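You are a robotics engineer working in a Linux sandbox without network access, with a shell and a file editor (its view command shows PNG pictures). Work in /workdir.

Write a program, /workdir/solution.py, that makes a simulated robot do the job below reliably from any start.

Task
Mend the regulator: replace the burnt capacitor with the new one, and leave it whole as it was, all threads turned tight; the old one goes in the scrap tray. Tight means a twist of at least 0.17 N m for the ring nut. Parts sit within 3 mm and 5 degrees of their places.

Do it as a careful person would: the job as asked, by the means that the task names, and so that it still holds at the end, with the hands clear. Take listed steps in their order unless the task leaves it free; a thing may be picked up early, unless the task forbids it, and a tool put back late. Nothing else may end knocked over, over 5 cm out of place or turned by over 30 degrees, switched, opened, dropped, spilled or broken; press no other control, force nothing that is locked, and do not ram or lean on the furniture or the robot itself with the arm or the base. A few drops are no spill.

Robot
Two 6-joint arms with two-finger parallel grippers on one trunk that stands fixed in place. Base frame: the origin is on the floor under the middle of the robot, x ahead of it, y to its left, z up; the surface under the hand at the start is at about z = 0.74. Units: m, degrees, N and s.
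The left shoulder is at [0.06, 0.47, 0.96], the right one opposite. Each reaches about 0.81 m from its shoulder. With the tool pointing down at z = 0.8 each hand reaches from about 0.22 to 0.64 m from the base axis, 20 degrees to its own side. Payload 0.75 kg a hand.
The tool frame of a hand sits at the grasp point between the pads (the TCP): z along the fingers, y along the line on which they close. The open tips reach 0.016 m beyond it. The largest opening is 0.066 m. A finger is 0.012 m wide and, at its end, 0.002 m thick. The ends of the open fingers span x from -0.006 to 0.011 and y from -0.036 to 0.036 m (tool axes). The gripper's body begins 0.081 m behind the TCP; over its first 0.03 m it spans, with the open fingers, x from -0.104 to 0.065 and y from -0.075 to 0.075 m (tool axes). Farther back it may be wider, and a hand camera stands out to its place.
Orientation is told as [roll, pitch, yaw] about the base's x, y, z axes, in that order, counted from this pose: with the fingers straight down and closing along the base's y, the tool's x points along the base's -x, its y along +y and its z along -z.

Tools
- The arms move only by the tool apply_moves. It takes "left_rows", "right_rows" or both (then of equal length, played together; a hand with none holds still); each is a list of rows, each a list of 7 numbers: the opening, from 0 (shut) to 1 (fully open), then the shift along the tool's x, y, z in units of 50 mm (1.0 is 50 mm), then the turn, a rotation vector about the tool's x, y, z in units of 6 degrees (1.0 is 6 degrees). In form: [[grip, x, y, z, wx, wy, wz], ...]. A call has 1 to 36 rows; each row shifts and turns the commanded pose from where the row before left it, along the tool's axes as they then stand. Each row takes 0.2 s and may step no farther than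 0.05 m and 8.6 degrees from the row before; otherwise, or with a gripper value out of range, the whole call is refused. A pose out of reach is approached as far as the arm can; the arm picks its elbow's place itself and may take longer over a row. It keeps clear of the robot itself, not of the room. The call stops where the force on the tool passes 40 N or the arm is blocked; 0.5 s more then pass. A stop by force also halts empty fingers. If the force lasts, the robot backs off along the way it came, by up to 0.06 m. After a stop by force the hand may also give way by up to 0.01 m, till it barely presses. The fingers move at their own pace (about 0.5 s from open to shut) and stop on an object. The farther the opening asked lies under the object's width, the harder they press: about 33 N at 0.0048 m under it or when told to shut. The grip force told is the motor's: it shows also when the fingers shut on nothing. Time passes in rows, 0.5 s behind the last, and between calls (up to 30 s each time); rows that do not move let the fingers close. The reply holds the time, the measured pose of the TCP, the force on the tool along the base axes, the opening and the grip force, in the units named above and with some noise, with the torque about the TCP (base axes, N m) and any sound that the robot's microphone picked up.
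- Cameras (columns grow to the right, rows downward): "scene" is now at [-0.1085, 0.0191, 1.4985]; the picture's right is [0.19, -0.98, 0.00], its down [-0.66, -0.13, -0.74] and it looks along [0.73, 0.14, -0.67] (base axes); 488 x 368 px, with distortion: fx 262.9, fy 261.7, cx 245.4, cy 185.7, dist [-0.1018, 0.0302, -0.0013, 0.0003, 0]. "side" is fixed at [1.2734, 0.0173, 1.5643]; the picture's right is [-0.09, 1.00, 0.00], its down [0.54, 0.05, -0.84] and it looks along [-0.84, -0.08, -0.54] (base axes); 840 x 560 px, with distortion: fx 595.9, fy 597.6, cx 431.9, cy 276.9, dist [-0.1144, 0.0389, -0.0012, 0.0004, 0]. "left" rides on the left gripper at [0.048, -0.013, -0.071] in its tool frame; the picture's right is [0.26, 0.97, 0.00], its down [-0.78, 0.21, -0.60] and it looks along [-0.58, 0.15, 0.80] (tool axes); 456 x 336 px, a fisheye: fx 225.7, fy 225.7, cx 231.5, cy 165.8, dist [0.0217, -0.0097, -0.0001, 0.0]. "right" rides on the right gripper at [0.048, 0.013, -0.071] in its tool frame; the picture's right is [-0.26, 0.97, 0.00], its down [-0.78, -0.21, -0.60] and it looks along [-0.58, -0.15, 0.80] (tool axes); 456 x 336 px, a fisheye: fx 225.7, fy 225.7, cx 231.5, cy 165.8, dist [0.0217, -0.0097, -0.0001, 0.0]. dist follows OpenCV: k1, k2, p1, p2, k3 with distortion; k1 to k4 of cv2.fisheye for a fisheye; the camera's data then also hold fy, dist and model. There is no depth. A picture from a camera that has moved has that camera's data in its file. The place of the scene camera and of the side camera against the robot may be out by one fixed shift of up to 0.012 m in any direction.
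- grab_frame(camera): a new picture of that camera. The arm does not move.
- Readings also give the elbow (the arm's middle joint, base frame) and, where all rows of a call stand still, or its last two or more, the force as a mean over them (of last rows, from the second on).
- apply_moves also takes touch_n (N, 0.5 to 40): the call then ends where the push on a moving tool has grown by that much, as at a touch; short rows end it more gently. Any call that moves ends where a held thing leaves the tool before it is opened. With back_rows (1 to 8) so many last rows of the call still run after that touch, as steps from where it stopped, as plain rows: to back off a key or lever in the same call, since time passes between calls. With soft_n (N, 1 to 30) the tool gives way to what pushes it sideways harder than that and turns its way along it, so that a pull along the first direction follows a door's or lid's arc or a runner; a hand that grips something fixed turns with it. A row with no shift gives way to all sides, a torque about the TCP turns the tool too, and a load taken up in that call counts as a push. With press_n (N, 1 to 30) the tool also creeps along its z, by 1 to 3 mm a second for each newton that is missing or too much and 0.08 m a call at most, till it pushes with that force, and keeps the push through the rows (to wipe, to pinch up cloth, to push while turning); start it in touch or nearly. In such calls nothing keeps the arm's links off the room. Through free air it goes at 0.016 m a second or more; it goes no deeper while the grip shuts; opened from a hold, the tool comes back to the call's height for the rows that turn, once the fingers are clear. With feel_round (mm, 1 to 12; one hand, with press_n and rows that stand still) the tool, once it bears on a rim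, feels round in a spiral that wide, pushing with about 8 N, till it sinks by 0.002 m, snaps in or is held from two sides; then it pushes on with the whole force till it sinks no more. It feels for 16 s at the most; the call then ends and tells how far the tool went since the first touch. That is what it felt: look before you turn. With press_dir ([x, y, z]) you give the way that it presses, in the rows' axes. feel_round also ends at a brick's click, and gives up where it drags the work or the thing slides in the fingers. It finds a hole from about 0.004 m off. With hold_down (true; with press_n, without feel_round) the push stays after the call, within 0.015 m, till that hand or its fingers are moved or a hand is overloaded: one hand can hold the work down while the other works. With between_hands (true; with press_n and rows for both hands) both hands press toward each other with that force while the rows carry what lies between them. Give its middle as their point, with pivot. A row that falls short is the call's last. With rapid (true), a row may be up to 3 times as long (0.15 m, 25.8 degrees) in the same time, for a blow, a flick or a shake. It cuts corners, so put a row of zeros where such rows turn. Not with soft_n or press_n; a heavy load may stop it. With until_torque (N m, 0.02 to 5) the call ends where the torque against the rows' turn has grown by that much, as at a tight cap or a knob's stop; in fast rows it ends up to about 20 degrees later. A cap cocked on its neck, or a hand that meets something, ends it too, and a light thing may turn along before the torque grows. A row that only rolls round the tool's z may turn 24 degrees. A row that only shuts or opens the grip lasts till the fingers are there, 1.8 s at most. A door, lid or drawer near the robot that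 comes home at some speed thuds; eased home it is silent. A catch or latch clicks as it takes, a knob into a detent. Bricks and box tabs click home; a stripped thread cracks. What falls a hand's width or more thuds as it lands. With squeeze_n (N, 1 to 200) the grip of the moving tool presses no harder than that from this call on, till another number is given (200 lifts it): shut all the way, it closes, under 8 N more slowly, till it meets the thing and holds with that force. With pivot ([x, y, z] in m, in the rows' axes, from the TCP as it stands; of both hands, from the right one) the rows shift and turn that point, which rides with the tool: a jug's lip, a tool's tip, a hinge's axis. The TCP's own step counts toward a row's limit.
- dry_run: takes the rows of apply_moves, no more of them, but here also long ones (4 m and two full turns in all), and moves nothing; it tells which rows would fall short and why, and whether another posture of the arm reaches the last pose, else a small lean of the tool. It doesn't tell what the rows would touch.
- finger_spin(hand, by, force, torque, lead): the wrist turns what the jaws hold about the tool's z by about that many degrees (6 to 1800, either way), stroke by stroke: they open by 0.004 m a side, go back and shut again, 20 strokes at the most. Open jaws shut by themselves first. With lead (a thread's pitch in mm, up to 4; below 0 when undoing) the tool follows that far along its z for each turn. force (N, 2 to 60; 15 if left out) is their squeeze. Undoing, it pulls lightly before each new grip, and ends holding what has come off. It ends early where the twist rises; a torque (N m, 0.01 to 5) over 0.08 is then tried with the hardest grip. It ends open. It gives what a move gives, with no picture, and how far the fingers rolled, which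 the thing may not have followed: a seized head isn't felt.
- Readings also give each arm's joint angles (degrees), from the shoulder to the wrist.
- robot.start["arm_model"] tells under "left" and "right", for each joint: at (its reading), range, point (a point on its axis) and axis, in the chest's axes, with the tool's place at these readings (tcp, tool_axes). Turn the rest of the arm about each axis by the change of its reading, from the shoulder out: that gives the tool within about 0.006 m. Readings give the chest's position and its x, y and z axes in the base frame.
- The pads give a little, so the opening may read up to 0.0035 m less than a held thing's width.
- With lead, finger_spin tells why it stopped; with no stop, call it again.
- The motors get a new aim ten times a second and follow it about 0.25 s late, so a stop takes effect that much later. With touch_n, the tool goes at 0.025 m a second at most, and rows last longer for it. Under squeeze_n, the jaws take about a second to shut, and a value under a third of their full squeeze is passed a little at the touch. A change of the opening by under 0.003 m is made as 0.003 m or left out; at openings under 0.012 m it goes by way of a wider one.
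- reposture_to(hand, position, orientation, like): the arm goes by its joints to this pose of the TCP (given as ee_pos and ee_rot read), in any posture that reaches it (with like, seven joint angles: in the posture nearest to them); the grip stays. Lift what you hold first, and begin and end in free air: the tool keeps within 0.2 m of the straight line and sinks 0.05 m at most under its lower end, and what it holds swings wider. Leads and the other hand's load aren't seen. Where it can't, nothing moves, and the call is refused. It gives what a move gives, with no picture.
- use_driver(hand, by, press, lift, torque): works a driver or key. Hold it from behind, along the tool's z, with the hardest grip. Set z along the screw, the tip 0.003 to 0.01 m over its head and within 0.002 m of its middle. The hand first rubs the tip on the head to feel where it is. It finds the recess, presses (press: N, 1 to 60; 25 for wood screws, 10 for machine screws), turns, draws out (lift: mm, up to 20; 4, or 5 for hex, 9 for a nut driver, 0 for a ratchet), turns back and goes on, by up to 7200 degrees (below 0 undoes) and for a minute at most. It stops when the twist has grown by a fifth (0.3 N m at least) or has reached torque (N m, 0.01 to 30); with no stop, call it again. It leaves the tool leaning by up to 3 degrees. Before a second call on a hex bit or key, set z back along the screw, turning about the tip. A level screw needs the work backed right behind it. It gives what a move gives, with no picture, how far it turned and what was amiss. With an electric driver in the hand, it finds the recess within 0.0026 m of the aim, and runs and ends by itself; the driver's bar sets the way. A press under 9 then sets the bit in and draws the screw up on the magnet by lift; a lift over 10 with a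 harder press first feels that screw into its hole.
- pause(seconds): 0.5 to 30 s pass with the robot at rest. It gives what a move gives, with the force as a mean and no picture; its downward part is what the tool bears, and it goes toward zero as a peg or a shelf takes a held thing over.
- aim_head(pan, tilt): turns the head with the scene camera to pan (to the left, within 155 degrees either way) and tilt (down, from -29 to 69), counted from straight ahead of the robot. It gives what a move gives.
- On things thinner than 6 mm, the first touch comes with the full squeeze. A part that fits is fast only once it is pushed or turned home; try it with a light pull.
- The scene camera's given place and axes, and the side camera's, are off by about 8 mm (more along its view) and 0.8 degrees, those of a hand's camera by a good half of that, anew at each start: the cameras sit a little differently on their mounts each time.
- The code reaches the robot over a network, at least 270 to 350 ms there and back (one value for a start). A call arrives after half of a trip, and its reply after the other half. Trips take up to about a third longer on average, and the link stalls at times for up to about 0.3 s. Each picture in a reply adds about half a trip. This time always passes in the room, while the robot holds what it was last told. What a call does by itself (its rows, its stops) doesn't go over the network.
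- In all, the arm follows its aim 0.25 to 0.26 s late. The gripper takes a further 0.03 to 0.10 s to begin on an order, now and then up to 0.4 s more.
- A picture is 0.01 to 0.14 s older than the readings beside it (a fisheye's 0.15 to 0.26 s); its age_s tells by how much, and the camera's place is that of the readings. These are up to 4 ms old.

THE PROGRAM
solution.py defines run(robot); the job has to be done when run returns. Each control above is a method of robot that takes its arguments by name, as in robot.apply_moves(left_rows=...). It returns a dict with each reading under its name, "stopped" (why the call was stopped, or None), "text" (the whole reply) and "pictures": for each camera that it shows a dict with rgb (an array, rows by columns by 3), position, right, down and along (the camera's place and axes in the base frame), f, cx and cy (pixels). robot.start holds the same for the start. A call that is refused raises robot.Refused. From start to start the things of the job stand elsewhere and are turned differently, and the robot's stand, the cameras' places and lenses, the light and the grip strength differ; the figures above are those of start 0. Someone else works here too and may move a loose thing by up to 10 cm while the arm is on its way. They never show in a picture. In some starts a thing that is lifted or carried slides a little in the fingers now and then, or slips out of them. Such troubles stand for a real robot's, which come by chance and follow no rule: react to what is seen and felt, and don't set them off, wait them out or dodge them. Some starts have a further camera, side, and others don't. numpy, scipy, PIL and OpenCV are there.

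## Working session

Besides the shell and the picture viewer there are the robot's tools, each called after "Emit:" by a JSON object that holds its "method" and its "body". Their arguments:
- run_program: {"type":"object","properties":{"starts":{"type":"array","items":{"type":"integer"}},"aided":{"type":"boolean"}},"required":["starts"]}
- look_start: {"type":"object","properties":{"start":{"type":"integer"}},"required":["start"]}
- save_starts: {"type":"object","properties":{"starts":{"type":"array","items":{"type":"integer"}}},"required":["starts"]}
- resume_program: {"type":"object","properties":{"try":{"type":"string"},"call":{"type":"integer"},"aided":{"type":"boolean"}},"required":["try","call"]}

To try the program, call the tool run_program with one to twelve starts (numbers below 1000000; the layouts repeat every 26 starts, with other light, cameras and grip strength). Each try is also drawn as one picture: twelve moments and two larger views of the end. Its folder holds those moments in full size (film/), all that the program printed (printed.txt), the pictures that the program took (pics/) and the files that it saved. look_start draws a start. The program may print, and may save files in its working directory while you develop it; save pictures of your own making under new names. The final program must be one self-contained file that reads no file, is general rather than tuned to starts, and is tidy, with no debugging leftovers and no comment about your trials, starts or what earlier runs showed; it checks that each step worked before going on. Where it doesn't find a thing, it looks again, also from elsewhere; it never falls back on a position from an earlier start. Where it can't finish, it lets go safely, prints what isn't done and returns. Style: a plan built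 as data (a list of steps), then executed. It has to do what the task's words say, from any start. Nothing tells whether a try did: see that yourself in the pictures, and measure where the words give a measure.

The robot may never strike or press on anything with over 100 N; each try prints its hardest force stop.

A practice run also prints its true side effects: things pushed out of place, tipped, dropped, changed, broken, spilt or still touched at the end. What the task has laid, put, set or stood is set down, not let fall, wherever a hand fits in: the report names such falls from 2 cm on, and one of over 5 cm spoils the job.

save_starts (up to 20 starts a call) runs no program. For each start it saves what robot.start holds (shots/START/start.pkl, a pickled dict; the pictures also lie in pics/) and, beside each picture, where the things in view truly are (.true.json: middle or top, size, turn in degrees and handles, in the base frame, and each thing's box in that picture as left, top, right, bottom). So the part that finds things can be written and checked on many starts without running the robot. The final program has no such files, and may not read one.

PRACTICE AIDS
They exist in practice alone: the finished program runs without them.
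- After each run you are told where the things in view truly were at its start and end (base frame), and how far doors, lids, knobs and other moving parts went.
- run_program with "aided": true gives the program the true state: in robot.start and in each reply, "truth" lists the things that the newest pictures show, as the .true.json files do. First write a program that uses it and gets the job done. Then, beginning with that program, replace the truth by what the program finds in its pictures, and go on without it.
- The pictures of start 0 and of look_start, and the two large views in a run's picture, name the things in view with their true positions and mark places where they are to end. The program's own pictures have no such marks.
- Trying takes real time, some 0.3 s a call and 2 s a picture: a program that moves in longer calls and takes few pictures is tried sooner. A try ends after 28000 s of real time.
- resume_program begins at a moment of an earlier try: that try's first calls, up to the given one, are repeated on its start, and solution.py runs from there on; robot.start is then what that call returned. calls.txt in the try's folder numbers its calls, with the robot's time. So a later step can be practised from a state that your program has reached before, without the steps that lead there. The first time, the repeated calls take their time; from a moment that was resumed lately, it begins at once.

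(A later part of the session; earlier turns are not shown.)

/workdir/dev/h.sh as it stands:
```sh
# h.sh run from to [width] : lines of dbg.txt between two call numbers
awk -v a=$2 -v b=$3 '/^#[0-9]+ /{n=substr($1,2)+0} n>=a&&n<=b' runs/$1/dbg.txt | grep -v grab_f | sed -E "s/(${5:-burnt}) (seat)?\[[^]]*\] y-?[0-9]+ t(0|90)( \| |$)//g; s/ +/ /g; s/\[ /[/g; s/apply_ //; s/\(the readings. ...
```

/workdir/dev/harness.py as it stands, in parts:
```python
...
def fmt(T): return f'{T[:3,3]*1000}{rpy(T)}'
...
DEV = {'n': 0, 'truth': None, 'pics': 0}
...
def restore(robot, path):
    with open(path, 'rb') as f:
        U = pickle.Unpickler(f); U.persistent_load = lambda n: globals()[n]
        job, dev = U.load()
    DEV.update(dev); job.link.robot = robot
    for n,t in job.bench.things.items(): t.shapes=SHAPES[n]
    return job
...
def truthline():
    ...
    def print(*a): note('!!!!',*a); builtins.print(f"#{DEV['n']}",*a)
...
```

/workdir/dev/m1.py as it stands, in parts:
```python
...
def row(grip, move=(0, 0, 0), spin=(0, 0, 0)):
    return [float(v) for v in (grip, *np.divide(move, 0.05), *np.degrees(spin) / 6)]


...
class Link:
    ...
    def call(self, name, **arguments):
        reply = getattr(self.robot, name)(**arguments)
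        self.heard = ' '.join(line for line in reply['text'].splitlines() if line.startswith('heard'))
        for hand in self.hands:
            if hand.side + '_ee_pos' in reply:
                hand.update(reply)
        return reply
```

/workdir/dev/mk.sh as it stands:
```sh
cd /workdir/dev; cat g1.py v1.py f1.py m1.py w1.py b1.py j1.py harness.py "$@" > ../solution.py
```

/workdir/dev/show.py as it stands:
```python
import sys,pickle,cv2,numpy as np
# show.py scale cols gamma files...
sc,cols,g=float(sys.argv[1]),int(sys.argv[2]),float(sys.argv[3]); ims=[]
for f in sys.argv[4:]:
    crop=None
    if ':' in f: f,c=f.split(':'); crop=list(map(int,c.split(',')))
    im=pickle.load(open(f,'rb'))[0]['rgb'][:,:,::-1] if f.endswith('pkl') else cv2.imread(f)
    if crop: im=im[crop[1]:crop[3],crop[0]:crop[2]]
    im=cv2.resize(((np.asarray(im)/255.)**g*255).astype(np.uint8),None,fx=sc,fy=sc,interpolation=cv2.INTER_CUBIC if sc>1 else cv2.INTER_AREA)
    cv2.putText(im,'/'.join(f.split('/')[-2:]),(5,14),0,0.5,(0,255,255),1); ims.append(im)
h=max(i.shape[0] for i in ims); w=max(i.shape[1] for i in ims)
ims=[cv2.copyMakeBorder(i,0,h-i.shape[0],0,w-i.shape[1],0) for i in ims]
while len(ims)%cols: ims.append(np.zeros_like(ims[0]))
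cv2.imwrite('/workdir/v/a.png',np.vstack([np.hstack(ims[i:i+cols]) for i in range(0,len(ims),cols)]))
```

```bash
cd /workdir; for d in runs/034_* runs/032_*; do echo "$d: $(grep -c pop $d/dbg.txt) $(grep pop $d/dbg.txt | sed -E 's/ +/ /g' | cut -c1-110 | tr '\n' '|')"; done
```

```text
runs/034_start26: 2 #36 apply_ t=91.3 R18 [311.5 -55.9 843.2][ 0.1 15.9 -89.1] F[ 0.5 2.1 -8. ] T[ 28 -16 -9] w28.8 g33 ['heard: p|#222 apply_ t=415.9 R18 [308.4 -18.5 805. ][ -0. 34.3 -91.8] F[ 0.6 1.4 -8.7] T[ 10 -22 -25] w34.9 g34 ['heard|
runs/034_start27: 2 #38 apply_ t=92.9 R18 [318.4 -57. 844. ][ 0.2 15.7 -89.4] F[ 0.4 -0.1 -8.6] T[ 26 -13 -12] w28.8 g33 ['heard: |#226 apply_ t=420.2 R18 [315.1 -21.6 810.6][ 0.4 35.2 -92.1] F[ 1.1 2.3 -6.8] T[ 4 -17 -20] w34.9 g33 ['heard:|
runs/034_start28: 2 #40 apply_ t=97.7 R18 [319.9 -54. 845.9][ 0.3 15.6 -89.6] F[ 0.7 -0.8 -8.1] T[ 26 -13 -12] w29.0 g33 ['heard: |#237 apply_ t=446.6 R18 [319.1 -15.9 807.6][ -0.1 35. -88.6] F[ 3.8 4.3 -7.4] T[ -8 -10 5] w34.8 g33 ['heard: |
runs/034_start29: 2 #37 apply_ t=90.7 R18 [314.6 -57. 839.2][ 0.3 15.4 -89.9] F[ 0.8 1.2 -7.2] T[ 26 -14 -5] w28.9 g33 ['heard: po|#226 apply_ t=425.0 R18 [314.3 -13.3 808.8][ 0.5 35.5 -91.7] F[ 4.7 7.8 -8.1] T[-1 28 12] w34.7 g32 ['heard: p|
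runs/034_start30: 2 #39 apply_ t=97.3 R18 [316.2 -57.6 840.5][ 0.1 15.4 -89.9] F[ 0.1 1.5 -8.1] T[ 28 -20 -10] w28.8 g33 ['heard: |#227 apply_ t=449.3 R18 [311.9 -21.3 802. ][ -0.2 34.3 -92.7] F[ 1. 3.8 -8.3] T[ 9 -28 -24] w34.8 g33 ['heard:|
runs/034_start31: 2 #40 apply_ t=96.5 R18 [316.1 -55.9 840.6][ 0.1 15.5 -90. ] F[ 0.5 1.4 -8.6] T[ 27 -15 -8] w28.8 g34 ['heard: p|#228 apply_ t=425.8 R18 [314.5 -18.3 802.3][ -0.2 34.5 -91.2] F[ 3.3 3.5 -7. ] T[-6 -9 3] w34.8 g33 ['heard: p|
runs/034_start32: 2 #37 apply_ t=94.2 R18 [315.9 -54.8 846.9][ 0.6 16. -88.9] F[ 0.1 2. -7.3] T[ 27 -16 -9] w28.9 g32 ['heard: pop|#237 apply_ t=444.9 R18 [309.7 -22.2 805.1][ 0.4 34.5 -91.8] F[ 0.2 0.2 -7.4] T[ 9 -21 -24] w34.8 g33 ['heard:|
runs/034_start33: 2 #36 apply_ t=93.7 R18 [319.5 -55.3 844.5][ 1. 15.7 -89.9] F[ 0.8 0.4 -7.8] T[ 34 -16 -12] w29.0 g33 ['heard: p|#218 apply_ t=424.3 R18 [319.3 -16.8 804.6][ -0.1 34.6 -90.9] F[ 0.9 2. -8.3] T[ 6 -22 -29] w34.9 g33 ['heard:|
runs/034_start34: 2 #39 apply_ t=94.0 R18 [318.5 -50.9 843.6][ 0.5 15.6 -88.7] F[ 0.9 2. -8.6] T[ 31 -20 -6] w28.8 g34 ['heard: po|#226 apply_ t=419.9 R18 [317.8 -14. 810.5][ 0.7 35.6 -90. ] F[ 3.6 6.9 -9. ] T[ 7 -19 -19] w34.8 g33 ['heard: |
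runs/034_start35: 2 #41 apply_ t=97.5 R18 [313.4 -57. 844.2][ 0.6 15.4 -90.1] F[ 0.8 1.5 -6.6] T[ 32 -14 -10] w28.8 g33 ['heard: p|#233 apply_ t=429.6 R18 [314.7 -12.2 808.1][ 0.3 35.1 -88.4] F[-0.1 1. -8.2] T[ 7 -29 -22] w34.8 g33 ['heard: |
runs/034_start36: 2 #36 apply_ t=89.0 R18 [319.6 -52.2 845.2][ 0.8 15.9 -89.3] F[ 0.4 0.5 -8.4] T[ 25 -11 -12] w28.8 g33 ['heard: |#230 apply_ t=439.5 R18 [316.7 -16.3 814.2][ 0.3 36. -91. ] F[ 7. 8.1 -7.3] T[-12 17 25] w34.9 g33 ['heard: po|
runs/034_start5: 2 #58 apply_ t=169.9 R18 [314.6 -58.7 838.8][ 0.2 14.9 -89.7] F[-0.1 0.5 -8. ] T[ 30 -13 -9] w28.9 g33 ['heard: |#250 apply_ t=515.6 R18 [312.7 -21.4 804.8][ -0.8 34.6 -88.6] F[ 2.8 2.3 -7.6] T[ -7 -13 4] w34.8 g33 ['heard:|
runs/032_start15: 2 #39 apply_ t=91.2 R1 [312.7 -57.6 811.2][ -0.1 15.2 -90.9] F[ 1.2 1.6 -1.6] T[ 6 -17 2] w28.9 g33 ['heard: pop|#229 apply_ t=434.8 R18 [312. -15.7 805.6][ 0.2 34.5 -90.6] F[ 0.9 1.6 -8.9] T[ 13 -17 -20] w34.8 g33 ['heard:|
runs/032_start17: 2 #37 apply_ t=91.2 R18 [316.6 -57.3 843.5][ 0.5 15.7 -89.7] F[ 1.6 2. -8.9] T[ 22 -11 -9] w29.0 g32 ['heard: po|#227 apply_ t=435.5 R18 [312.5 -19.2 804.2][ -0. 34.7 -90.7] F[ 1.4 2.9 -7.4] T[ 6 -26 -15] w34.8 g33 ['heard:|
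runs/032_start20: 2 #41 apply_ t=96.5 R18 [313.7 -53.6 850.7][ 1.2 16.6 -90.3] F[ 0.3 0.9 -8. ] T[ 25 -10 -13] w28.8 g34 ['heard: |#232 apply_ t=455.8 R18 [311.1 -17.3 809.5][ 0. 34.9 -90.3] F[ 3. 3.4 -6.5] T[-10 9 23] w34.9 g33 ['heard: pop|
runs/032_start22: 2 #40 apply_ t=94.6 R18 [317.3 -53.6 842.4][ 0.2 15.3 -89.8] F[ 0.4 0.5 -9.2] T[ 30 -11 -7] w28.8 g33 ['heard: p|#232 apply_ t=440.0 R18 [314.7 -15. 809.1][ 0.1 34.7 -89.6] F[-0.7 0.2 -8.2] T[ 12 -25 -23] w34.8 g33 ['heard:|
runs/032_start23: 2 #41 apply_ t=96.3 R18 [309.8 -55.2 847.2][ 0.6 16. -89.9] F[ 0.7 0.8 -7.4] T[ 26 -21 -7] w28.8 g33 ['heard: po|#235 apply_ t=441.6 R18 [306. -16.3 811.2][ 0.4 35.5 -90.6] F[ 0.4 2.3 -7.6] T[ 3 -24 -30] w34.8 g33 ['heard: |
runs/032_start24: 2 #37 apply_ t=92.3 R18 [313.6 -61.3 835.6][ -0.5 14.6 -90.5] F[ 0.4 0.3 -8.5] T[ 22 -11 -9] w28.8 g32 ['heard: |#228 apply_ t=448.9 R18 [312. -23.8 806.6][ -0.1 35. -92.9] F[ 5.5 5.6 -7.6] T[-6 19 17] w34.9 g33 ['heard: po|
runs/032_start25: 2 #39 apply_ t=92.2 R18 [306.9 -54.7 841.5][ 0.2 15.5 -89.4] F[ 0.5 0.8 -9.1] T[ 28 -16 -10] w29.0 g32 ['heard: |#230 apply_ t=429.4 R18 [312.9 -14.8 812.5][ 0.5 35.1 -88.8] F[ 0.2 0.9 -7.7] T[ 10 -24 -27] w34.8 g33 ['heard|
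runs/032_start5: 2 #41 apply_ t=97.8 R18 [318. -53.4 847.7][ 0.9 16. -89.3] F[ 0.7 1. -7.9] T[ 27 -13 -10] w28.9 g33 ['heard: pop|#227 apply_ t=440.5 R18 [315.8 -12.4 808.1][ 0.3 34.6 -88.8] F[ 0.6 0.6 -8.9] T[ 8 -21 -24] w34.8 g33 ['heard:|
```

```bash
cd /workdir; sh dev/h.sh 034_start31 439 484 230 'burnt|new c|cover'
```

```text
#439 t=807.7 R8 [312.3 -55.1 842.5][-0. 0.4 11.3] F[0.6 1. -8.5] T[31 -12 -2] w37.4 g0 
== checkpoint 439 fasten
===== refit ('knob',)
#440 t=809.8 L6 [313. 35. 818.1][-0.6 47.5 90.3] F[8.7 -8.1 -9.4] T[-12 13 -2] w0.0 g26 
#441 t=815.1 L20 [297.9 380.3 981.1][-0.8 0.3 45.4] F[0.1 0.3 -7.2] T[-22 -30 2] w66.0 g0 
#442 t=821.0 R24 [296.1 -160.1 827.2][0.1 15.3 -89. ] F[2.2 1.6 5.1] T[-23 21 12] w66.0 g0 
 T: nut seat[0 0 0] y118 t0 | knob [301 -142 740] y-90 t0 | regul [315 -24 740] y-91 t0
 look right knob True {'board': 0.76, 'regul': 0.36, 'knob': 0.89} eps [0.4 -0.7 0.7 0. -0.1 0.1] rel [2.4 1.2 0.7 0.4 0.2 0.9] err [-4.2 -2. -0.1]
#444 t=823.6 R5 [299.9 -151.7 782.7][0. 15.1 -90.3] F[-5.9 -6.2 4.4] T[-20 24 14] w66.0 g0 
 T: nut seat[0 0 0] y118 t0 | knob [301 -142 740] y-90 t0 | regul [315 -24 740] y-91 t0
 look right knob True {'board': 0.88, 'regul': 0.32, 'knob': 0.76} eps [0.5 -1. 0.7 -0. -0.1 -0. ] rel [0.1 0.5 0. -0. -0. -0.1] err [-4.7 -2.4 -0.1]
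#446 t=826.4 R6 [296.3 -149.6 757.7][-0. 15.2 -90.1] F[1.8 1.7 4.9] T[-16 22 13] w48.0 g0 
#447 t=828.1 R1 [296.3 -149.4 757.6][0.1 15.2 -90.4] F[-2. -2.3 5.7] T[26 -18 -11] w28.9 g33 
#448 t=830.4 R7 [295.3 -148.3 779.1][0.2 15.5 -89.9] F[7.4 7.5 -7.4] T[-21 23 12] w28.9 g32 
#449 t=833.4 R11 [314.5 -60.9 860.9][0.2 15.2 -90.1] F[-7.4 -10.2 -1.3] T[26 -16 -10] w28.9 g33 
 T: nut seat[0 0 0] y118 t0 | knob seat[-1 3 50] y7 t0 | regul [315 -24 740] y-91 t0
 grip knob 0.66 moved [0.5 -0. -0.9 -0. 0. -0. ] seat [0.8 -0. 17.4]
 look right regulator True {'board': 0.94, 'tray': 0.4, 'regul': 0.71} eps [0.2 -0.1 -0.1 -0. -0.2 -0. ] rel [-1.1 2.2 -0.9 0. -0. 1.7] err [-3. -0.9 -0.5]
#451 t=836.0 R4 [311.5 -60.7 831.4][-0.2 14.3 -91.6] F[0.8 0.3 4.4] T[-26 13 15] w28.9 g32 
 T: nut seat[0 0 0] y118 t0 | knob seat[1 1 21] y6 t1 | regul [315 -24 740] y-91 t0
 grip knob 0.62 moved [0.2 -0. -0.2 -0. 0. -0. ] seat [0.9 -0. 17.2]
 look right regulator True {'board': 0.62, 'tray': 0.33, 'regul': 0.62} eps [0.3 -0.2 -0.3 -0. -0. -0. ] rel [0.4 0.2 -0.3 -0.1 -0. -0.1] err [-3.1 -0.7 -0.4]
#453 t=839.0 R6 [311.2 -60.7 824. ][0.2 15.2 -91.9] F[0.9 2.3 4.1] T[-24 15 13] w28.9 g33 
#454 t=840.6 R4 [309.5 -59.3 823.1][-0.2 15.7 -91.6] F[-6.7 -8.5 2.5] T[1 -15 2] w28.9 g33 
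#455 t=842.3 R4 [311.4 -60.9 822.8][0.4 15.2 -91.5] F[-7.5 -9.2 1.7] T[27 -12 -11] w28.9 g33 
#456 t=843.9 R4 [310.2 -60. 822.8][-0.3 14.9 -91.6] F[-4.2 -6. 1.8] T[-14 0 7] w28.9 g32 
#457 t=846.5 R9 [310.3 -60.8 810.6][0.1 15.1 -91.9] F[0.7 0.9 6.9] T[-12 27 1] w28.9 g33 
#458 t=849.0 R8 [310.5 -59.8 810.7][-0.1 15.3 -91.9] F[3.1 3.8 14.1] T[-29 16 15] w28.9 g34 
#459 t=851.5 R8 [310.6 -60. 810.6][0.2 15.2 -91.4] F[-0.5 -1.2 15.7] T[14 6 -11] w28.9 g33 
#460 t=854.3 R10 [310.2 -60.4 809.5][0.1 15.2 -91.5] F[-2.8 -3.2 27.8] T[8 -6 16] w28.9 g33 ['heard: snap']
#461 t=856.1 R5 [310.1 -61.8 809.7][0.1 14.6 -91.4] F[-1.3 -1.5 -6.9] T[38 -21 -13] w28.9 g33 
#462 t=857.4 R1 [310.6 -62.3 809.9][0.3 14.5 -91.2] F[2.4 2.8 -6.4] T[-13 16 3] w42.9 g0 
#463 t=859.8 R8 [310.1 -62.9 853.6][-0. 14.7 -91.3] F[0.9 -0.3 -8. ] T[28 -13 -11] w42.9 g0 
 T: nut seat[0 1 0] y118 t0 | knob seat[0 1 0] y6 t0 | regul [314 -26 740] y-91 t0
 look right regulator True {'board': 0.94, 'tray': 0.34, 'regul': 0.75} eps [0.4 0.4 -0. -0.2 0.1 -0.1] rel [-2.4 0.5 0.2 -0.1 -0.2 0.3] err [-2.4 -0.5 -0.7]
 inspect knob 0.81 [0.1 -0.1 -0.1 -0. -0.1 6.3]
!!!! refit knob: the knob sits awry
== checkpoint 464 trouble
#465 t=865.7 L21 [310.3 -13.1 832.7][0.1 47. 88.2] F[-5.1 8. 5.3] T[-3 16 -33] w66.0 g0 
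 T: nut seat[0 1 0] y118 t0 | knob seat[0 1 0] y6 t0 | regul [314 -26 740] y-91 t0
 look left regulator True {'board': 0.83, 'tray': 0.47, 'regul': 0.76} eps [0.3 -0.4 -0. -0.2 0.1 -0.1] rel [0.8 0.7 0. 0. -0.1 -0.3] err [-2.4 -0.6 -0.4]
#467 t=868.1 L4 [314.6 -19.4 810.5][-0.4 48.1 88.3] F[-4.7 6.7 5.9] T[16 -20 3] w0.0 g26 
#468 t=870.2 L6 [314.4 -19.6 800.5][-0.2 48.3 88.5] F[0.8 0.6 4.3] T[-3 -2 -15] w0.0 g26 
#469 t=871.8 L4 [311.3 -17.2 798. ][-0. 47.8 88.7] F[9. -10.1 -9.9] T[-10 18 -30] w0.0 g26 
#470 t=874.9 L11 [310.3 -18.4 793.1][0.7 48.2 89.2] F[-0.6 -0.5 19.9] T[-1 -21 16] w0.0 g25 
#471 t=876.7 R5 [312.1 -73.8 879.2][0.2 15.1 -85.2] F[8.8 11.8 -3.8] T[13 -30 -5] w65.9 g0 
 T: nut seat[0 1 0] y118 t0 | knob seat[0 1 0] y6 t0 | regul [314 -26 740] y-91 t0
 look right regulator True {'board': 0.94, 'tray': 0.42, 'regul': 0.87} eps [0.1 -0. 0.3 -0. 0.1 -0. ] rel [0.3 -0.2 0.3 0. 0.2 0.2] err [-2.5 -0.7 -0.5]
#473 t=879.3 R5 [310.7 -63.8 832.6][-0.1 14.7 -85.2] F[-5.6 -8. 3.9] T[-28 14 14] w65.9 g0 
 T: nut seat[0 1 0] y118 t0 | knob seat[0 1 0] y6 t0 | regul [314 -26 740] y-91 t0
 look right regulator True {'board': 0.95, 'tray': 0.55, 'regul': 0.81} eps [0.6 0. 0. -0.1 0. -0.1] rel [-0. 0.6 -0.3 0. -0.1 -0.3] err [-2.6 -0.8 -0.3]
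#475 t=882.1 R6 [312.2 -62.1 813.4][-0.1 14.8 -85.4] F[0.6 1.4 5.5] T[-28 15 12] w47.9 g0 
#476 t=883.8 R4 [310.3 -61.7 810.6][0.1 15.5 -84.8] F[1.7 2.8 3.9] T[-19 10 9] w47.9 g0 
#477 t=885.4 R4 [310.6 -63.2 810.2][0.1 15. -84.7] F[-4.4 -5.4 -1.8] T[25 -15 -10] w47.9 g0 
#478 t=887.2 R1 [310.8 -63.1 810.3][0.1 15.1 -84.7] F[-3.2 -3.3 -0.9] T[9 -20 -7] w28.9 g33 
#479 t=891.6 R18 [305.8 -71.4 811.4][-1.8 12.5 -84.8] F[9.1 12.9 -31.5] T[24 -41 -17] w29.0 g33 
 T: new c seat[0 -1 0] y0 t1 | nut seat[0 0 0] y119 t0 | knob seat[0 0 0] y7 t0 | regul [309 -34 740] y-92 t0
 grip knob 0.76 moved [-0.3 -0.2 0.4 -0. 0. -0. ] seat [1.1 -0.2 18.9]
 look right regulator False {'board': 0.9, 'tray': 0.36} eps [0. -0. 0.2 -0. -0. 0. ] rel [0. -0.5 0.2 0.1 0.1 0.1] err [2.4 7.2 0.7]
#481 t=894.6 L6 [310.7 -14.6 816.6][-0.1 47. 88.3] F[5.3 -7.1 -8.7] T[2 5 7] w0.0 g26 
#482 t=899.5 L20 [297.6 379.7 981.5][-1.4 0.2 45.5] F[2.8 -1.3 -5.5] T[-24 -28 5] w66.0 g0 
#483 t=901.3 R5 [313. -62.6 865.3][0.1 15.3 -90.9] F[2.4 3.1 -10.7] T[24 -12 -10] w28.9 g33 
 T: cover seat[1 0 0] y0 t10 | new c seat[3 0 6] y0 t10 | nut seat[-3 0 14] y119 t10 | knob seat[-6 -2 14] y7 t10 | regul [321 -30 778] y-98 t10
 grip knob 0.67 moved [-1.1 0. -0. -0. -10.9 0. ] seat [-0. -0.2 18.9]
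 search regulator [295.9 -6.6 740. ][0. 0. -7.4] 0.24 13.2s
 look right regulator False {'board': 0.96, 'tray': 0.42} eps [-0.3 -0.1 0.5 -0.1 -0.1 -0.1] rel [0. -0.4 0.4 0.1 -0. -0.1] err [-9.6 3.2 6.7]
!!!! refit knob: the regulator is not where it was
== checkpoint 484 trouble
```

```bash
cd /workdir; cat dev/x2.py; sed -n 470,482p runs/034_start31/calls.txt | cut -c1-200; ls runs/034_start31/film runs/034_start31 | head -40; sh dev/h.sh 034_start31 28 41 200 'burnt|new c|cover'
```

```text
def run(robot):
    for k in range(8):
        r=robot.grab_frame(camera='right'); cv2.imwrite(f'r{k}.png',np.asarray(r['pictures']['right']['rgb'])[...,::-1])
        DEV['truth']=r['truth']; builtins.print([ (t['name'][:6],t['centre'],t['yaw'],t['tilt']) for t in r['truth'] if t['name'] in('ring nut','regulator base')])
        if k==7: break
        r=robot.apply_moves(right_rows=[[0,0,0,0,0,0,-20/6]])
        builtins.print(k,r['right_ee_pos'],r['right_ee_rot'],r['right_wrist_force'],r['right_ft_torque'],r['right_width'],r['stopped'],r['left_ee_pos'],r['left_wrist_force'])
470 874.9 s apply_moves
471 876.7 s apply_moves
472 877.0 s grab_frame
473 879.3 s apply_moves
474 879.7 s grab_frame
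475 882.1 s apply_moves
476 883.8 s apply_moves
477 885.4 s apply_moves
478 887.2 s apply_moves
479 891.6 s apply_moves
480 892.1 s grab_frame
481 894.6 s apply_moves
482 899.5 s apply_moves
runs/034_start31:
calls.txt
ck_006_survey.pkl
ck_027_bring.pkl
ck_048_removeknob.pkl
ck_191_removenut.pkl
ck_213_removecove.pkl
ck_238_removeburn.pkl
ck_264_refitnew .pkl
ck_296_refitcove.pkl
ck_322_refitnut.pkl
ck_439_fasten.pkl
ck_464_trouble.pkl
ck_484_trouble.pkl
ck_494_trouble.pkl
ck_502_trouble.pkl
ck_512_trouble.pkl
ck_520_trouble.pkl
ck_530_trouble.pkl
ck_535_trouble.pkl
ck_540_trouble.pkl
ck_545_refitknob.pkl
ck_547_trouble.pkl
ck_552_trouble.pkl
ck_555_let_go.pkl
dbg.txt
film
film.png
k_008.pkl
k_010.pkl
k_020.pkl
k_029.pkl
k_035.pkl
k_037.pkl
k_041.pkl
k_043.pkl
k_051.pkl
k_056.pkl
k_058.pkl
k_067.pkl
#28 t=66.7 L15 [314.1 -9.1 839.9][0.1 48.2 90.1] F[1.7 -1.6 4.5] T[-4 9 -21] w66.0 g0 
 T: nut seat[0 0 0] y0 t0 | knob seat[0 0 0] y0 t0 | regul [320 -20 740] y-90 t0
 look left regulator True {'board': 0.78, 'tray': 0.61, 'regul': 0.78} eps [-0.5 -0. 0.2 -0.2 0. -0.1] rel [0.3 -1.8 1. -0.2 -0.4 -0.4] err [-4.6 -0.1 0.2]
#30 t=69.6 L5 [315.6 -9.9 806. ][0.5 47.8 90.6] F[-4.9 8.4 5.9] T[-9 14 -30] w0.0 g26 
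#31 t=71.4 L5 [317.2 -10.4 799.3][-0.4 47.7 90. ] F[-5.1 7.5 6.1] T[-12 10 -28] w0.0 g26 
#32 t=73.1 L4 [315.6 -12.2 798. ][-0.3 48.2 89.7] F[-2.4 0.1 3.9] T[9 -14 29] w0.0 g26 
#33 t=75.7 L9 [313.4 -11.9 793.2][1. 48.4 91.2] F[-1.6 0.9 17.6] T[-8 -14 20] w0.0 g26 
#34 t=79.5 R15 [318.3 -66.8 874.8][-0.1 14.5 -89.9] F[-6.2 -10.5 1.6] T[-27 16 13] w66.0 g0 
 T: nut seat[0 0 0] y0 t0 | knob seat[0 0 0] y0 t0 | regul [320 -20 740] y-90 t0
 search regulator [319.2 -17.4 740. ][0. 0. -92.1] 0.89 4.3s
 look right regulator True {'board': 0.88, 'tray': 0.38, 'regul': 0.9} eps [-0.2 0.1 -0. -0. -0.1 -0. ] rel [1.2 -3.3 -1.5 0.7 -0.8 2.3] err [-4. -0.2 0.2]
#36 t=87.3 R5 [317.2 -57.2 835.5][0.2 14.9 -89.9] F[-1.8 -2.2 3.8] T[-26 15 13] w66.0 g0 
 T: nut seat[0 0 0] y0 t0 | knob seat[0 0 0] y0 t0 | regul [320 -20 740] y-90 t0
 look right regulator True {'board': 0.92, 'tray': 0.51, 'regul': 0.85} eps [-0.2 -0.1 -0.1 -0.1 -0. -0. ] rel [0. -0.3 -0.1 0.1 -0.1 -0. ] err [-4. -0.3 0.3]
#38 t=90.3 R6 [316.1 -56.2 812.3][0.1 15. -90. ] F[0.5 1.3 4.6] T[-30 16 12] w48.0 g0 
#39 t=92.1 R1 [316.3 -56.4 811.8][-0. 15.2 -90. ] F[0.1 -0.7 4.5] T[-14 -26 4] w28.8 g33 
#40 t=96.5 R18 [316.1 -55.9 840.6][0.1 15.5 -90. ] F[0.5 1.4 -8.6] T[27 -15 -8] w28.8 g34 ['heard: pop']
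 T: nut seat[0 0 0] y0 t0 | knob seat[0 -1 29] y0 t0 | regul [320 -20 740] y-90 t0
 grip knob 0.71 moved [0.3 -0.1 -0.4 0. 0. -0. ] seat [1.2 -0.1 19.4]
 look right regulator True {'board': 0.92, 'tray': 0.41, 'regul': 0.62} eps [-0.1 -0.1 -0. -0.1 -0. -0. ] rel [0.1 -0. -0. 0. -0. 0. ] err [-4. -0.3 0.2]
```

```bash
cd /workdir; cat > dev/x3.py <<'EOF'
def run(robot):
    job=restore(robot,'/workdir/runs/034_start31/ck_464_trouble.pkl')
    job.link.call('pause',seconds=0.5)
    job.left.grip=job.right.grip=0.0
    def shot(k):
        for c in ('side','scene','left','right'):
            try:
                r=robot.grab_frame(camera=c); cv2.imwrite(f'{c}{k}.png',np.asarray(r['pictures'][c]['rgb'])[...,::-1])
                DEV['truth']=r['truth']
            except Exception as e: builtins.print(c,e)
        builtins.print(truthline())
    shot(0)
    goal=job.right.pose
    for k in range(14):
        v=goal[:3,:3].T@np.array([0,0,0.003])
        r=job.link.call('apply_moves',right_rows=[row(0,v),row(0),row(0)])
        builtins.print(k,fmt(job.right.pose),job.right.force,job.right.width,'|',fmt(job.left.pose),job.left.force,job.link.heard,r['stopped'])
        if k==8: shot(1)
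        if r['stopped']: break
    shot(2)
EOF
sh dev/mk.sh x3.py
```

```text
(no output)
```

Emit:
{"method": "resume_program", "body": {"try": "034_start31", "call": 478, "aided": true}}

```text
start 31: the program ran to its end; ended at 915 s after 27 calls; force stops 0; side effects: regulator base was pushed out of place; regulator cover is still touched; speed knob is still touched; picture: runs/035_start31/film.png
truly, at the start (base frame, m): regulator cover middle [0.492, 0.165, 0.79], turned -90.0 degrees; new capacitor middle [0.477, 0.025, 0.781], turned -90.0 degrees; speed knob middle [0.492, 0.135, 0.825], turned -90.0 degrees; scrap tray top [0.492, -0.07, 0.768], turned -90.0 degrees; scrap tray middle [0.492, -0.07, 0.776], turned -90.0 degrees; regulator base middle [0.492, 0.165, 0.795], turned -90.0 degrees; brown job board middle [0.577, 0.165, 0.755], turned -90.0 degrees
truly, at the end (base frame, m): regulator cover middle [0.307, -0.039, 0.77], turned -92.0 degrees; ring nut middle [0.305, -0.069, 0.791], turned 27.0 degrees; speed knob middle [0.306, -0.068, 0.806], turned -85.0 degrees; burnt capacitor middle [0.479, -0.093, 0.777], turned 17.0 degrees; scrap tray top [0.492, -0.07, 0.768], turned -90.0 degrees; regulator base middle [0.306, -0.039, 0.774], turned -92.0 degrees; scrap tray middle [0.492, -0.07, 0.776], turned -90.0 degrees; brown job board middle [0.577, 0.165, 0.755], turned -90.0 degrees; folded blue shorts middle [0.458, -0.2, 0.498], turned -89.0 degrees; plywood board middle [0.462, -0.195, 0.469], turned -90.0 degrees
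cover seat[-1  1  0] y0 t0 | nut seat[0 0 0] y119 t0 | knob seat[0 0 0] y7 t0 | burnt [479 -93 768] y17 t90 | regul [314 -26 740] y-92 t0
0 [310.4 -62.8 810.3][  0.1  14.9 -84.7] [-3.3 -3.2 -4.6] 0.0289 | [309.3 -17.2 793.3][ 1.2 48.2 89.5] [-0.9  0.4 20. ]  None
1 [309.8 -64.1 810.5][ -0.3  14.4 -84.6] [-3.4 -3.7 -9.3] 0.0289 | [309.3 -17.2 793.3][ 1.2 48.2 89.5] [-1.2  0.4 19.8]  None
2 [309.3 -65.3 810.4][ -0.5  14.  -84.5] [ -3.3  -2.8 -11. ] 0.0289 | [309.3 -17.2 793.3][ 1.2 48.2 89.6] [-1.8 -0.2 19. ]  None
3 [308.8 -66.1 810.7][ -0.7  13.7 -84.6] [ -2.8  -1.  -14.1] 0.0289 | [309.3 -17.2 793.3][ 1.2 48.2 89.6] [-1.1  0.7 19.9]  None
4 [308.2 -67.4 810.7][ -0.9  13.4 -84.6] [  0.4   0.5 -16.9] 0.029 | [309.3 -17.2 793.3][ 1.2 48.2 89.6] [-1.2  1.  20.1]  None
5 [307.8 -68.1 810.9][ -1.1  13.2 -84.7] [  2.5   3.7 -18.5] 0.029 | [309.3 -17.2 793.4][ 1.2 48.2 89.6] [-0.7  0.9 19.2]  None
6 [307.  -69.  810.9][ -1.4  12.8 -84.7] [  1.    1.6 -20. ] 0.029 | [309.3 -17.2 793.4][ 1.1 48.4 89.6] [-0.8  1.  20. ]  None
7 [306.3 -70.2 810.9][ -1.6  12.5 -84.7] [  2.4   3.7 -22.9] 0.029 | [309.3 -17.3 793.5][ 1.1 48.4 89.6] [-0.5 -0.1 20.5]  None
8 [305.8 -70.8 811.7][ -1.8  12.3 -84.8] [  1.5   2.5 -24. ] 0.029 | [309.4 -17.4 793.6][ 1.1 48.3 89.6] [-0.5  0.  20.2]  None
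cover seat[-1  0  0] y0 t1 | nut seat[-1  0  1] y119 t1 | knob seat[-1  0  1] y7 t1 | burnt [479 -93 768] y17 t90 | regul [309 -35 740] y-92 t1
9 [305.9 -71.4 812.6][ -1.9  12.1 -84.9] [  3.3   4.7 -26.7] 0.029 | [310.  -18.  793.9][ 1.1 48.4 89.6] [-1.4  1.2 20.1]  None
10 [305.  -72.6 813.1][ -2.2  11.8 -85.1] [  3.5   5.3 -28.6] 0.029 | [310.3 -18.1 794.1][ 1.1 48.4 89.6] [-0.9  1.6 20.4]  None
11 [304.4 -73.3 813.6][ -2.4  11.5 -85.1] [  5.2   8.1 -30.8] 0.029 | [310.4 -18.  794.4][ 1.1 48.4 89.7] [-1.4  0.1 18. ]  None
12 [304.1 -74.  814.2][ -2.6  11.2 -85.1] [  6.3  10.7 -32.1] 0.029 | [310.4 -17.9 794.7][ 1.1 48.4 89.7] [-1.  -0.1 19.3]  None
13 [303.7 -74.6 815. ][ -2.8  10.9 -85.2] [  6.5   9.3 -33. ] 0.029 | [311.1 -17.6 795.5][ 1.1 48.4 89.7] [-1.2  0.9 19.2]  None
cover seat[0 1 0] y0 t3 | nut seat[0 0 3] y119 t3 | knob seat[-1  1  4] y7 t3 | burnt [479 -93 768] y17 t90 | regul [306 -39 740] y-92 t3
```

```bash
cd /workdir; sed -i 's/ck_464_trouble/ck_027_bring/' dev/x3.py; sed -i 's/range(14)/range(9)/; s/if k==8: shot(1)/pass/' dev/x3.py; sh dev/mk.sh x3.py; ls runs/035_start31; python dev/show.py 1.5 2 0.8 runs/035_start31/scene0.png runs/035_start31/scene1.png runs/035_start31/right1.png runs/035_start31/left1.png
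```

```text
calls.txt
dbg.txt
film
film.png
left0.png
left1.png
left2.png
pics
printed.txt
right0.png
right1.png
right2.png
scene0.png
scene1.png
scene2.png
side0.png
side1.png
side2.png
solution.py
```

Emit:
{"method": "resume_program", "body": {"try": "034_start31", "call": 39, "aided": true}}

```text
start 31: the program ran to its end; ended at 111 s after 18 calls; force stops 0; side effects: regulator base was pushed out of place; regulator cover is still touched; speed knob is still touched; picture: runs/036_start31/film.png
truly, at the start (base frame, m): regulator cover middle [0.492, 0.165, 0.79], turned -90.0 degrees; new capacitor middle [0.477, 0.025, 0.781], turned -90.0 degrees; speed knob middle [0.492, 0.135, 0.825], turned -90.0 degrees; scrap tray top [0.492, -0.07, 0.768], turned -90.0 degrees; scrap tray middle [0.492, -0.07, 0.776], turned -90.0 degrees; regulator base middle [0.492, 0.165, 0.795], turned -90.0 degrees; brown job board middle [0.577, 0.165, 0.755], turned -90.0 degrees
truly, at the end (base frame, m): regulator cover middle [0.317, -0.024, 0.766], turned -90.0 degrees; new capacitor middle [0.477, 0.025, 0.781], turned -90.0 degrees; ring nut middle [0.317, -0.054, 0.786], turned -90.0 degrees; speed knob middle [0.316, -0.055, 0.812], turned -90.0 degrees; scrap tray top [0.492, -0.07, 0.768], turned -90.0 degrees; regulator base middle [0.317, -0.024, 0.771], turned -90.0 degrees; scrap tray middle [0.492, -0.07, 0.776], turned -90.0 degrees; brown job board middle [0.577, 0.165, 0.755], turned -90.0 degrees; folded blue shorts middle [0.458, -0.2, 0.498], turned -89.0 degrees; plywood board middle [0.462, -0.195, 0.469], turned -90.0 degrees
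cover seat[0 0 0] y0 t0 | new c [477  25 766] y-90 t0 | nut seat[0 0 0] y0 t0 | knob seat[0 0 0] y0 t0 | regul [320 -20 740] y-90 t0
0 [319.4 -55.4 813.4][ -0.9  16.1 -92.7] [-1.6 -0.9 -0.2] 0.0288 | [313.3  -9.7 792.2][ 0.9 48.  91.3] [-0.9  0.1 18.2]  None
1 [319.3 -55.6 813.4][ -0.9  16.  -92.7] [ 0.7  2.6 -4. ] 0.0288 | [313.3  -9.7 792.2][ 0.9 48.  91.3] [-1.6  1.3 18. ]  None
2 [319.  -55.8 813.5][ -0.9  15.9 -92.7] [ 3.2  5.3 -8.3] 0.0288 | [313.3  -9.7 792.2][ 0.9 48.  91.3] [-0.7  1.  18.3]  None
3 [318.3 -56.6 813.3][ -1.1  15.5 -92.7] [ 2.6  3.  -8.8] 0.0288 | [313.3  -9.8 792.2][ 0.9 48.  91.3] [-0.4  0.8 18.4]  None
4 [317.6 -58.  813.4][ -1.3  15.1 -92.6] [  2.5   3.2 -11.6] 0.0288 | [313.3  -9.8 792.2][ 0.9 48.  91.3] [-1.5  0.7 17.8]  None
5 [317.  -58.2 816.3][ -1.5  15.  -92.9] [ 3.2  3.9 -9. ] 0.0288 | [313.2  -9.8 792.2][ 0.9 48.  91.3] [-0.8  0.7 19.7] heard: pop None
6 [316.9 -58.4 818.1][ -1.6  15.  -92.9] [ 2.9  4.8 -9.3] 0.0288 | [313.2  -9.8 792.2][ 0.9 48.  91.3] [-1.6  0.7 17.3]  None
7 [316.1 -59.4 821.7][ -1.8  14.7 -92.9] [ 2.6  3.7 -8. ] 0.0288 | [313.2  -9.8 792.2][ 0.9 48.  91.3] [-1.9  1.1 18.1]  None
8 [315.3 -60.3 823.7][ -2.   14.5 -92.9] [ 0.  -0.1 -8.8] 0.0288 | [313.2  -9.8 792.2][ 0.9 48.  91.3] [-1.   0.5 19.2]  None
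cover seat[0 0 0] y0 t0 | new c [477  25 766] y-90 t0 | nut seat[0 0 0] y0 t0 | knob seat[ 1 -1 10] y0 t1 | regul [317 -24 740] y-90 t0
```

View /workdir/v/a.png

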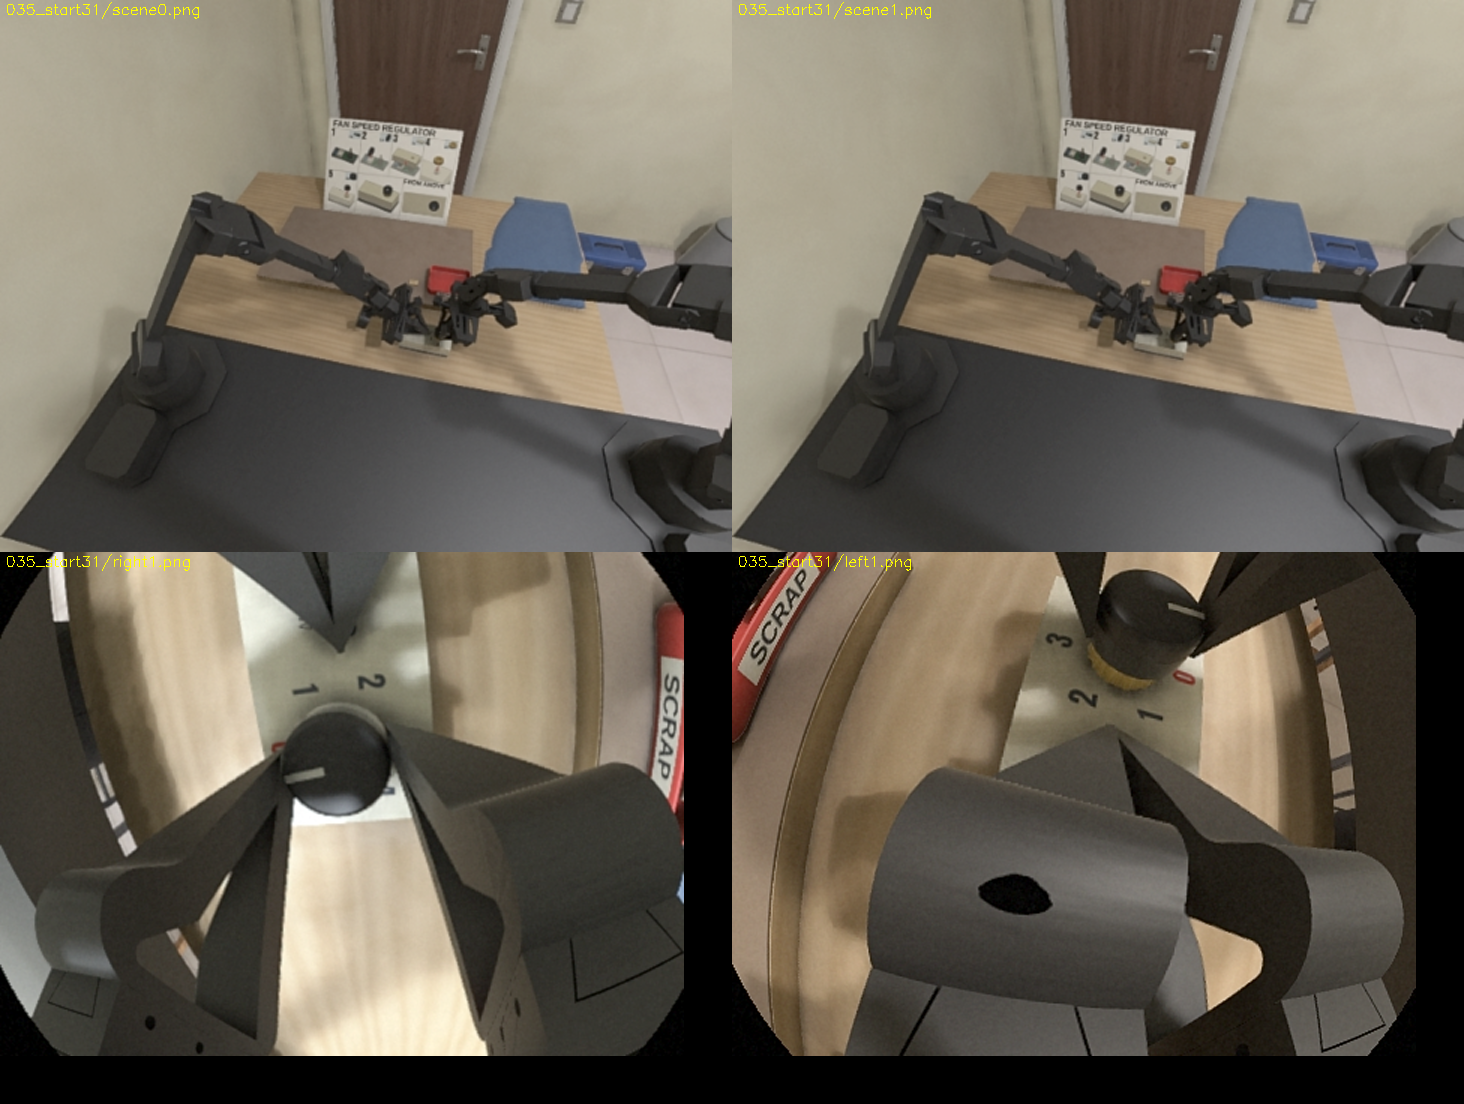

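```bash
cd /workdir; cat > dev/x3.py <<'EOF'
def run(robot):
    job=restore(robot,'/workdir/runs/034_start31/ck_464_trouble.pkl')
    job.link.call('pause',seconds=0.5)
    job.left.grip=job.right.grip=0.0
    def shot():
        r=robot.grab_frame(camera='right'); DEV['truth']=r['truth']
        builtins.print(truthline())
    shot()
    goal=job.right.pose
    for k in range(7):
        v=goal[:3,:3].T@np.array([0,0,-np.radians(2)])
        r=job.link.call('apply_moves',right_rows=[row(0,spin=v),row(0),row(0)])
        builtins.print(k,fmt(job.right.pose),job.right.force,job.right.torque*100,job.right.width,job.link.heard,r['stopped'])
        shot()
    for k in range(9):
        v=goal[:3,:3].T@np.array([0,0,0.003])
        r=job.link.call('apply_moves',right_rows=[row(0,v),row(0),row(0)])
        builtins.print(k,fmt(job.right.pose),job.right.force,job.right.width,'|',fmt(job.left.pose),job.left.force,job.link.heard,r['stopped'])
        if r['stopped']: break
    shot()
EOF
sh dev/mk.sh x3.py
```

```text
(no output)
```

Emit:
{"method": "resume_program", "body": {"try": "034_start31", "call": 478, "aided": true}}

```text
start 31: the program ran to its end; ended at 916 s after 26 calls; force stops 0; side effects: regulator base was pushed out of place; regulator cover is still touched; speed knob is still touched; picture: runs/037_start31/film.png
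truly, at the start (base frame, m): regulator cover middle [0.492, 0.165, 0.79], turned -90.0 degrees; new capacitor middle [0.477, 0.025, 0.781], turned -90.0 degrees; speed knob middle [0.492, 0.135, 0.825], turned -90.0 degrees; scrap tray top [0.492, -0.07, 0.768], turned -90.0 degrees; scrap tray middle [0.492, -0.07, 0.776], turned -90.0 degrees; regulator base middle [0.492, 0.165, 0.795], turned -90.0 degrees; brown job board middle [0.577, 0.165, 0.755], turned -90.0 degrees
truly, at the end (base frame, m): regulator cover middle [0.311, -0.033, 0.767], turned -92.0 degrees; ring nut middle [0.309, -0.064, 0.787], turned 27.0 degrees; speed knob middle [0.309, -0.063, 0.801], turned -99.0 degrees; burnt capacitor middle [0.479, -0.093, 0.777], turned 17.0 degrees; scrap tray top [0.492, -0.07, 0.768], turned -90.0 degrees; regulator base middle [0.31, -0.034, 0.771], turned -92.0 degrees; scrap tray middle [0.492, -0.07, 0.776], turned -90.0 degrees; brown job board middle [0.577, 0.165, 0.755], turned -90.0 degrees; folded blue shorts middle [0.458, -0.2, 0.498], turned -89.0 degrees; plywood board middle [0.462, -0.195, 0.469], turned -90.0 degrees
19 t0 | knob seat[0 1 0] y4 t0 | burnt [479 -93 768] y17 t90 | regul [314 -25 740] y-92 t0
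2 [310.8 -61.9 810.3][ -0.2  14.5 -89.4] [3.5 3.9 2.9] [-37.   2.  20.] 0.0289  None
cover seat[0 0 0] y0 t0 | nut seat[0 0 0] y119 t0 | knob seat[0 0 0] y2 t0 | burnt [479 -93 768] y17 t90 | regul [315 -25 740] y-92 t0
3 [310.7 -61.6 810.3][ -0.1  14.4 -91.7] [3.5 3.3 0.8] [-12.   9.   9.] 0.0289  None
cover seat[-1  0  0] y0 t0 | nut seat[0 0 0] y119 t0 | knob seat[0 0 0] y0 t0 | burnt [479 -93 768] y17 t90 | regul [315 -25 740] y-92 t0
4 [310.7 -61.4 810.2][ -0.3  14.5 -93.8] [3.8 5.3 2.1] [-33.   8.   4.] 0.0289  None
cover seat[-1  0  0] y0 t0 | nut seat[0 0 0] y119 t0 | knob seat[0 0 0] y-2 t0 | burnt [479 -93 768] y17 t90 | regul [315 -25 740] y-92 t0
5 [310.7 -61.2 810.2][ -0.1  14.4 -96. ] [4.3 5.  0.1] [-16.  12.   9.] 0.0289  None
cover seat[0 1 0] y0 t0 | nut seat[0 0 0] y119 t0 | knob seat[0 1 0] y-4 t0 | burnt [479 -93 768] y17 t90 | regul [315 -24 740] y-92 t0
6 [310.5 -61.2 810.1][ -0.1  14.7 -98.4] [1.9 2.2 1.2] [-14.  23.   6.] 0.0289  None
cover seat[0 1 0] y0 t0 | nut seat[0 1 0] y119 t0 | knob seat[0 1 0] y-7 t0 | burnt [479 -93 768] y17 t90 | regul [315 -24 740] y-92 t0
0 [310.4 -61.2 810.3][  0.   14.7 -98.4] [ 0.1  0.7 -5. ] 0.0289 | [309.3 -17.2 793.3][ 1.2 48.2 89.6] [-1.3  0.9 19.9]  None
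1 [310.2 -61.2 810.5][  0.   14.5 -98.6] [  1.3   2.1 -10. ] 0.0289 | [309.3 -17.3 793.3][ 1.1 48.4 89.6] [-0.7  0.4 20.5]  None
2 [309.7 -62.3 810.4][ -0.2  14.2 -98.8] [  1.3   4.7 -12.1] 0.0289 | [309.3 -17.3 793.3][ 1.1 48.4 89.6] [-1.5  1.1 18.5]  None
3 [309.4 -63.4 810.5][ -0.3  13.8 -98.8] [  2.7   5.5 -14.8] 0.0289 | [309.3 -17.3 793.3][ 1.1 48.4 89.6] [-0.4  0.5 18.6]  None
4 [308.5 -64.9 810.6][ -0.5  13.3 -98.8] [  4.4   8.3 -18.6] 0.0289 | [309.3 -17.3 793.3][ 1.1 48.4 89.6] [-0.7  0.4 19.5]  None
5 [307.7 -66.4 810.5][ -0.6  12.9 -98.8] [  5.6   8.4 -20.4] 0.0289 | [309.3 -17.3 793.3][ 1.1 48.4 89.6] [-1.5  1.1 19.1]  None
6 [307.2 -67.3 810.7][ -0.8  12.5 -98.8] [  4.    6.4 -21. ] 0.029 | [309.3 -17.3 793.3][ 1.1 48.4 89.6] [-1.5  0.  19.5]  None
7 [306.6 -68.6 810.8][ -0.9  12.2 -98.8] [  6.4  10.4 -23.5] 0.029 | [309.3 -17.2 793.4][ 1.1 48.4 89.6] [-1.3  1.3 18.7]  None
8 [305.7 -70.  811. ][ -1.1  11.8 -98.8] [  6.7  11.9 -26.4] 0.029 | [309.4 -17.2 793.4][ 1.2 48.4 89.6] [-1.1  0.  20. ]  None
cover seat[-1  1  0] y0 t0 | nut seat[-1  0  0] y119 t0 | knob seat[-1  0  0] y-7 t0 | burnt [479 -93 768] y17 t90 | regul [310 -34 740] y-92 t0
```

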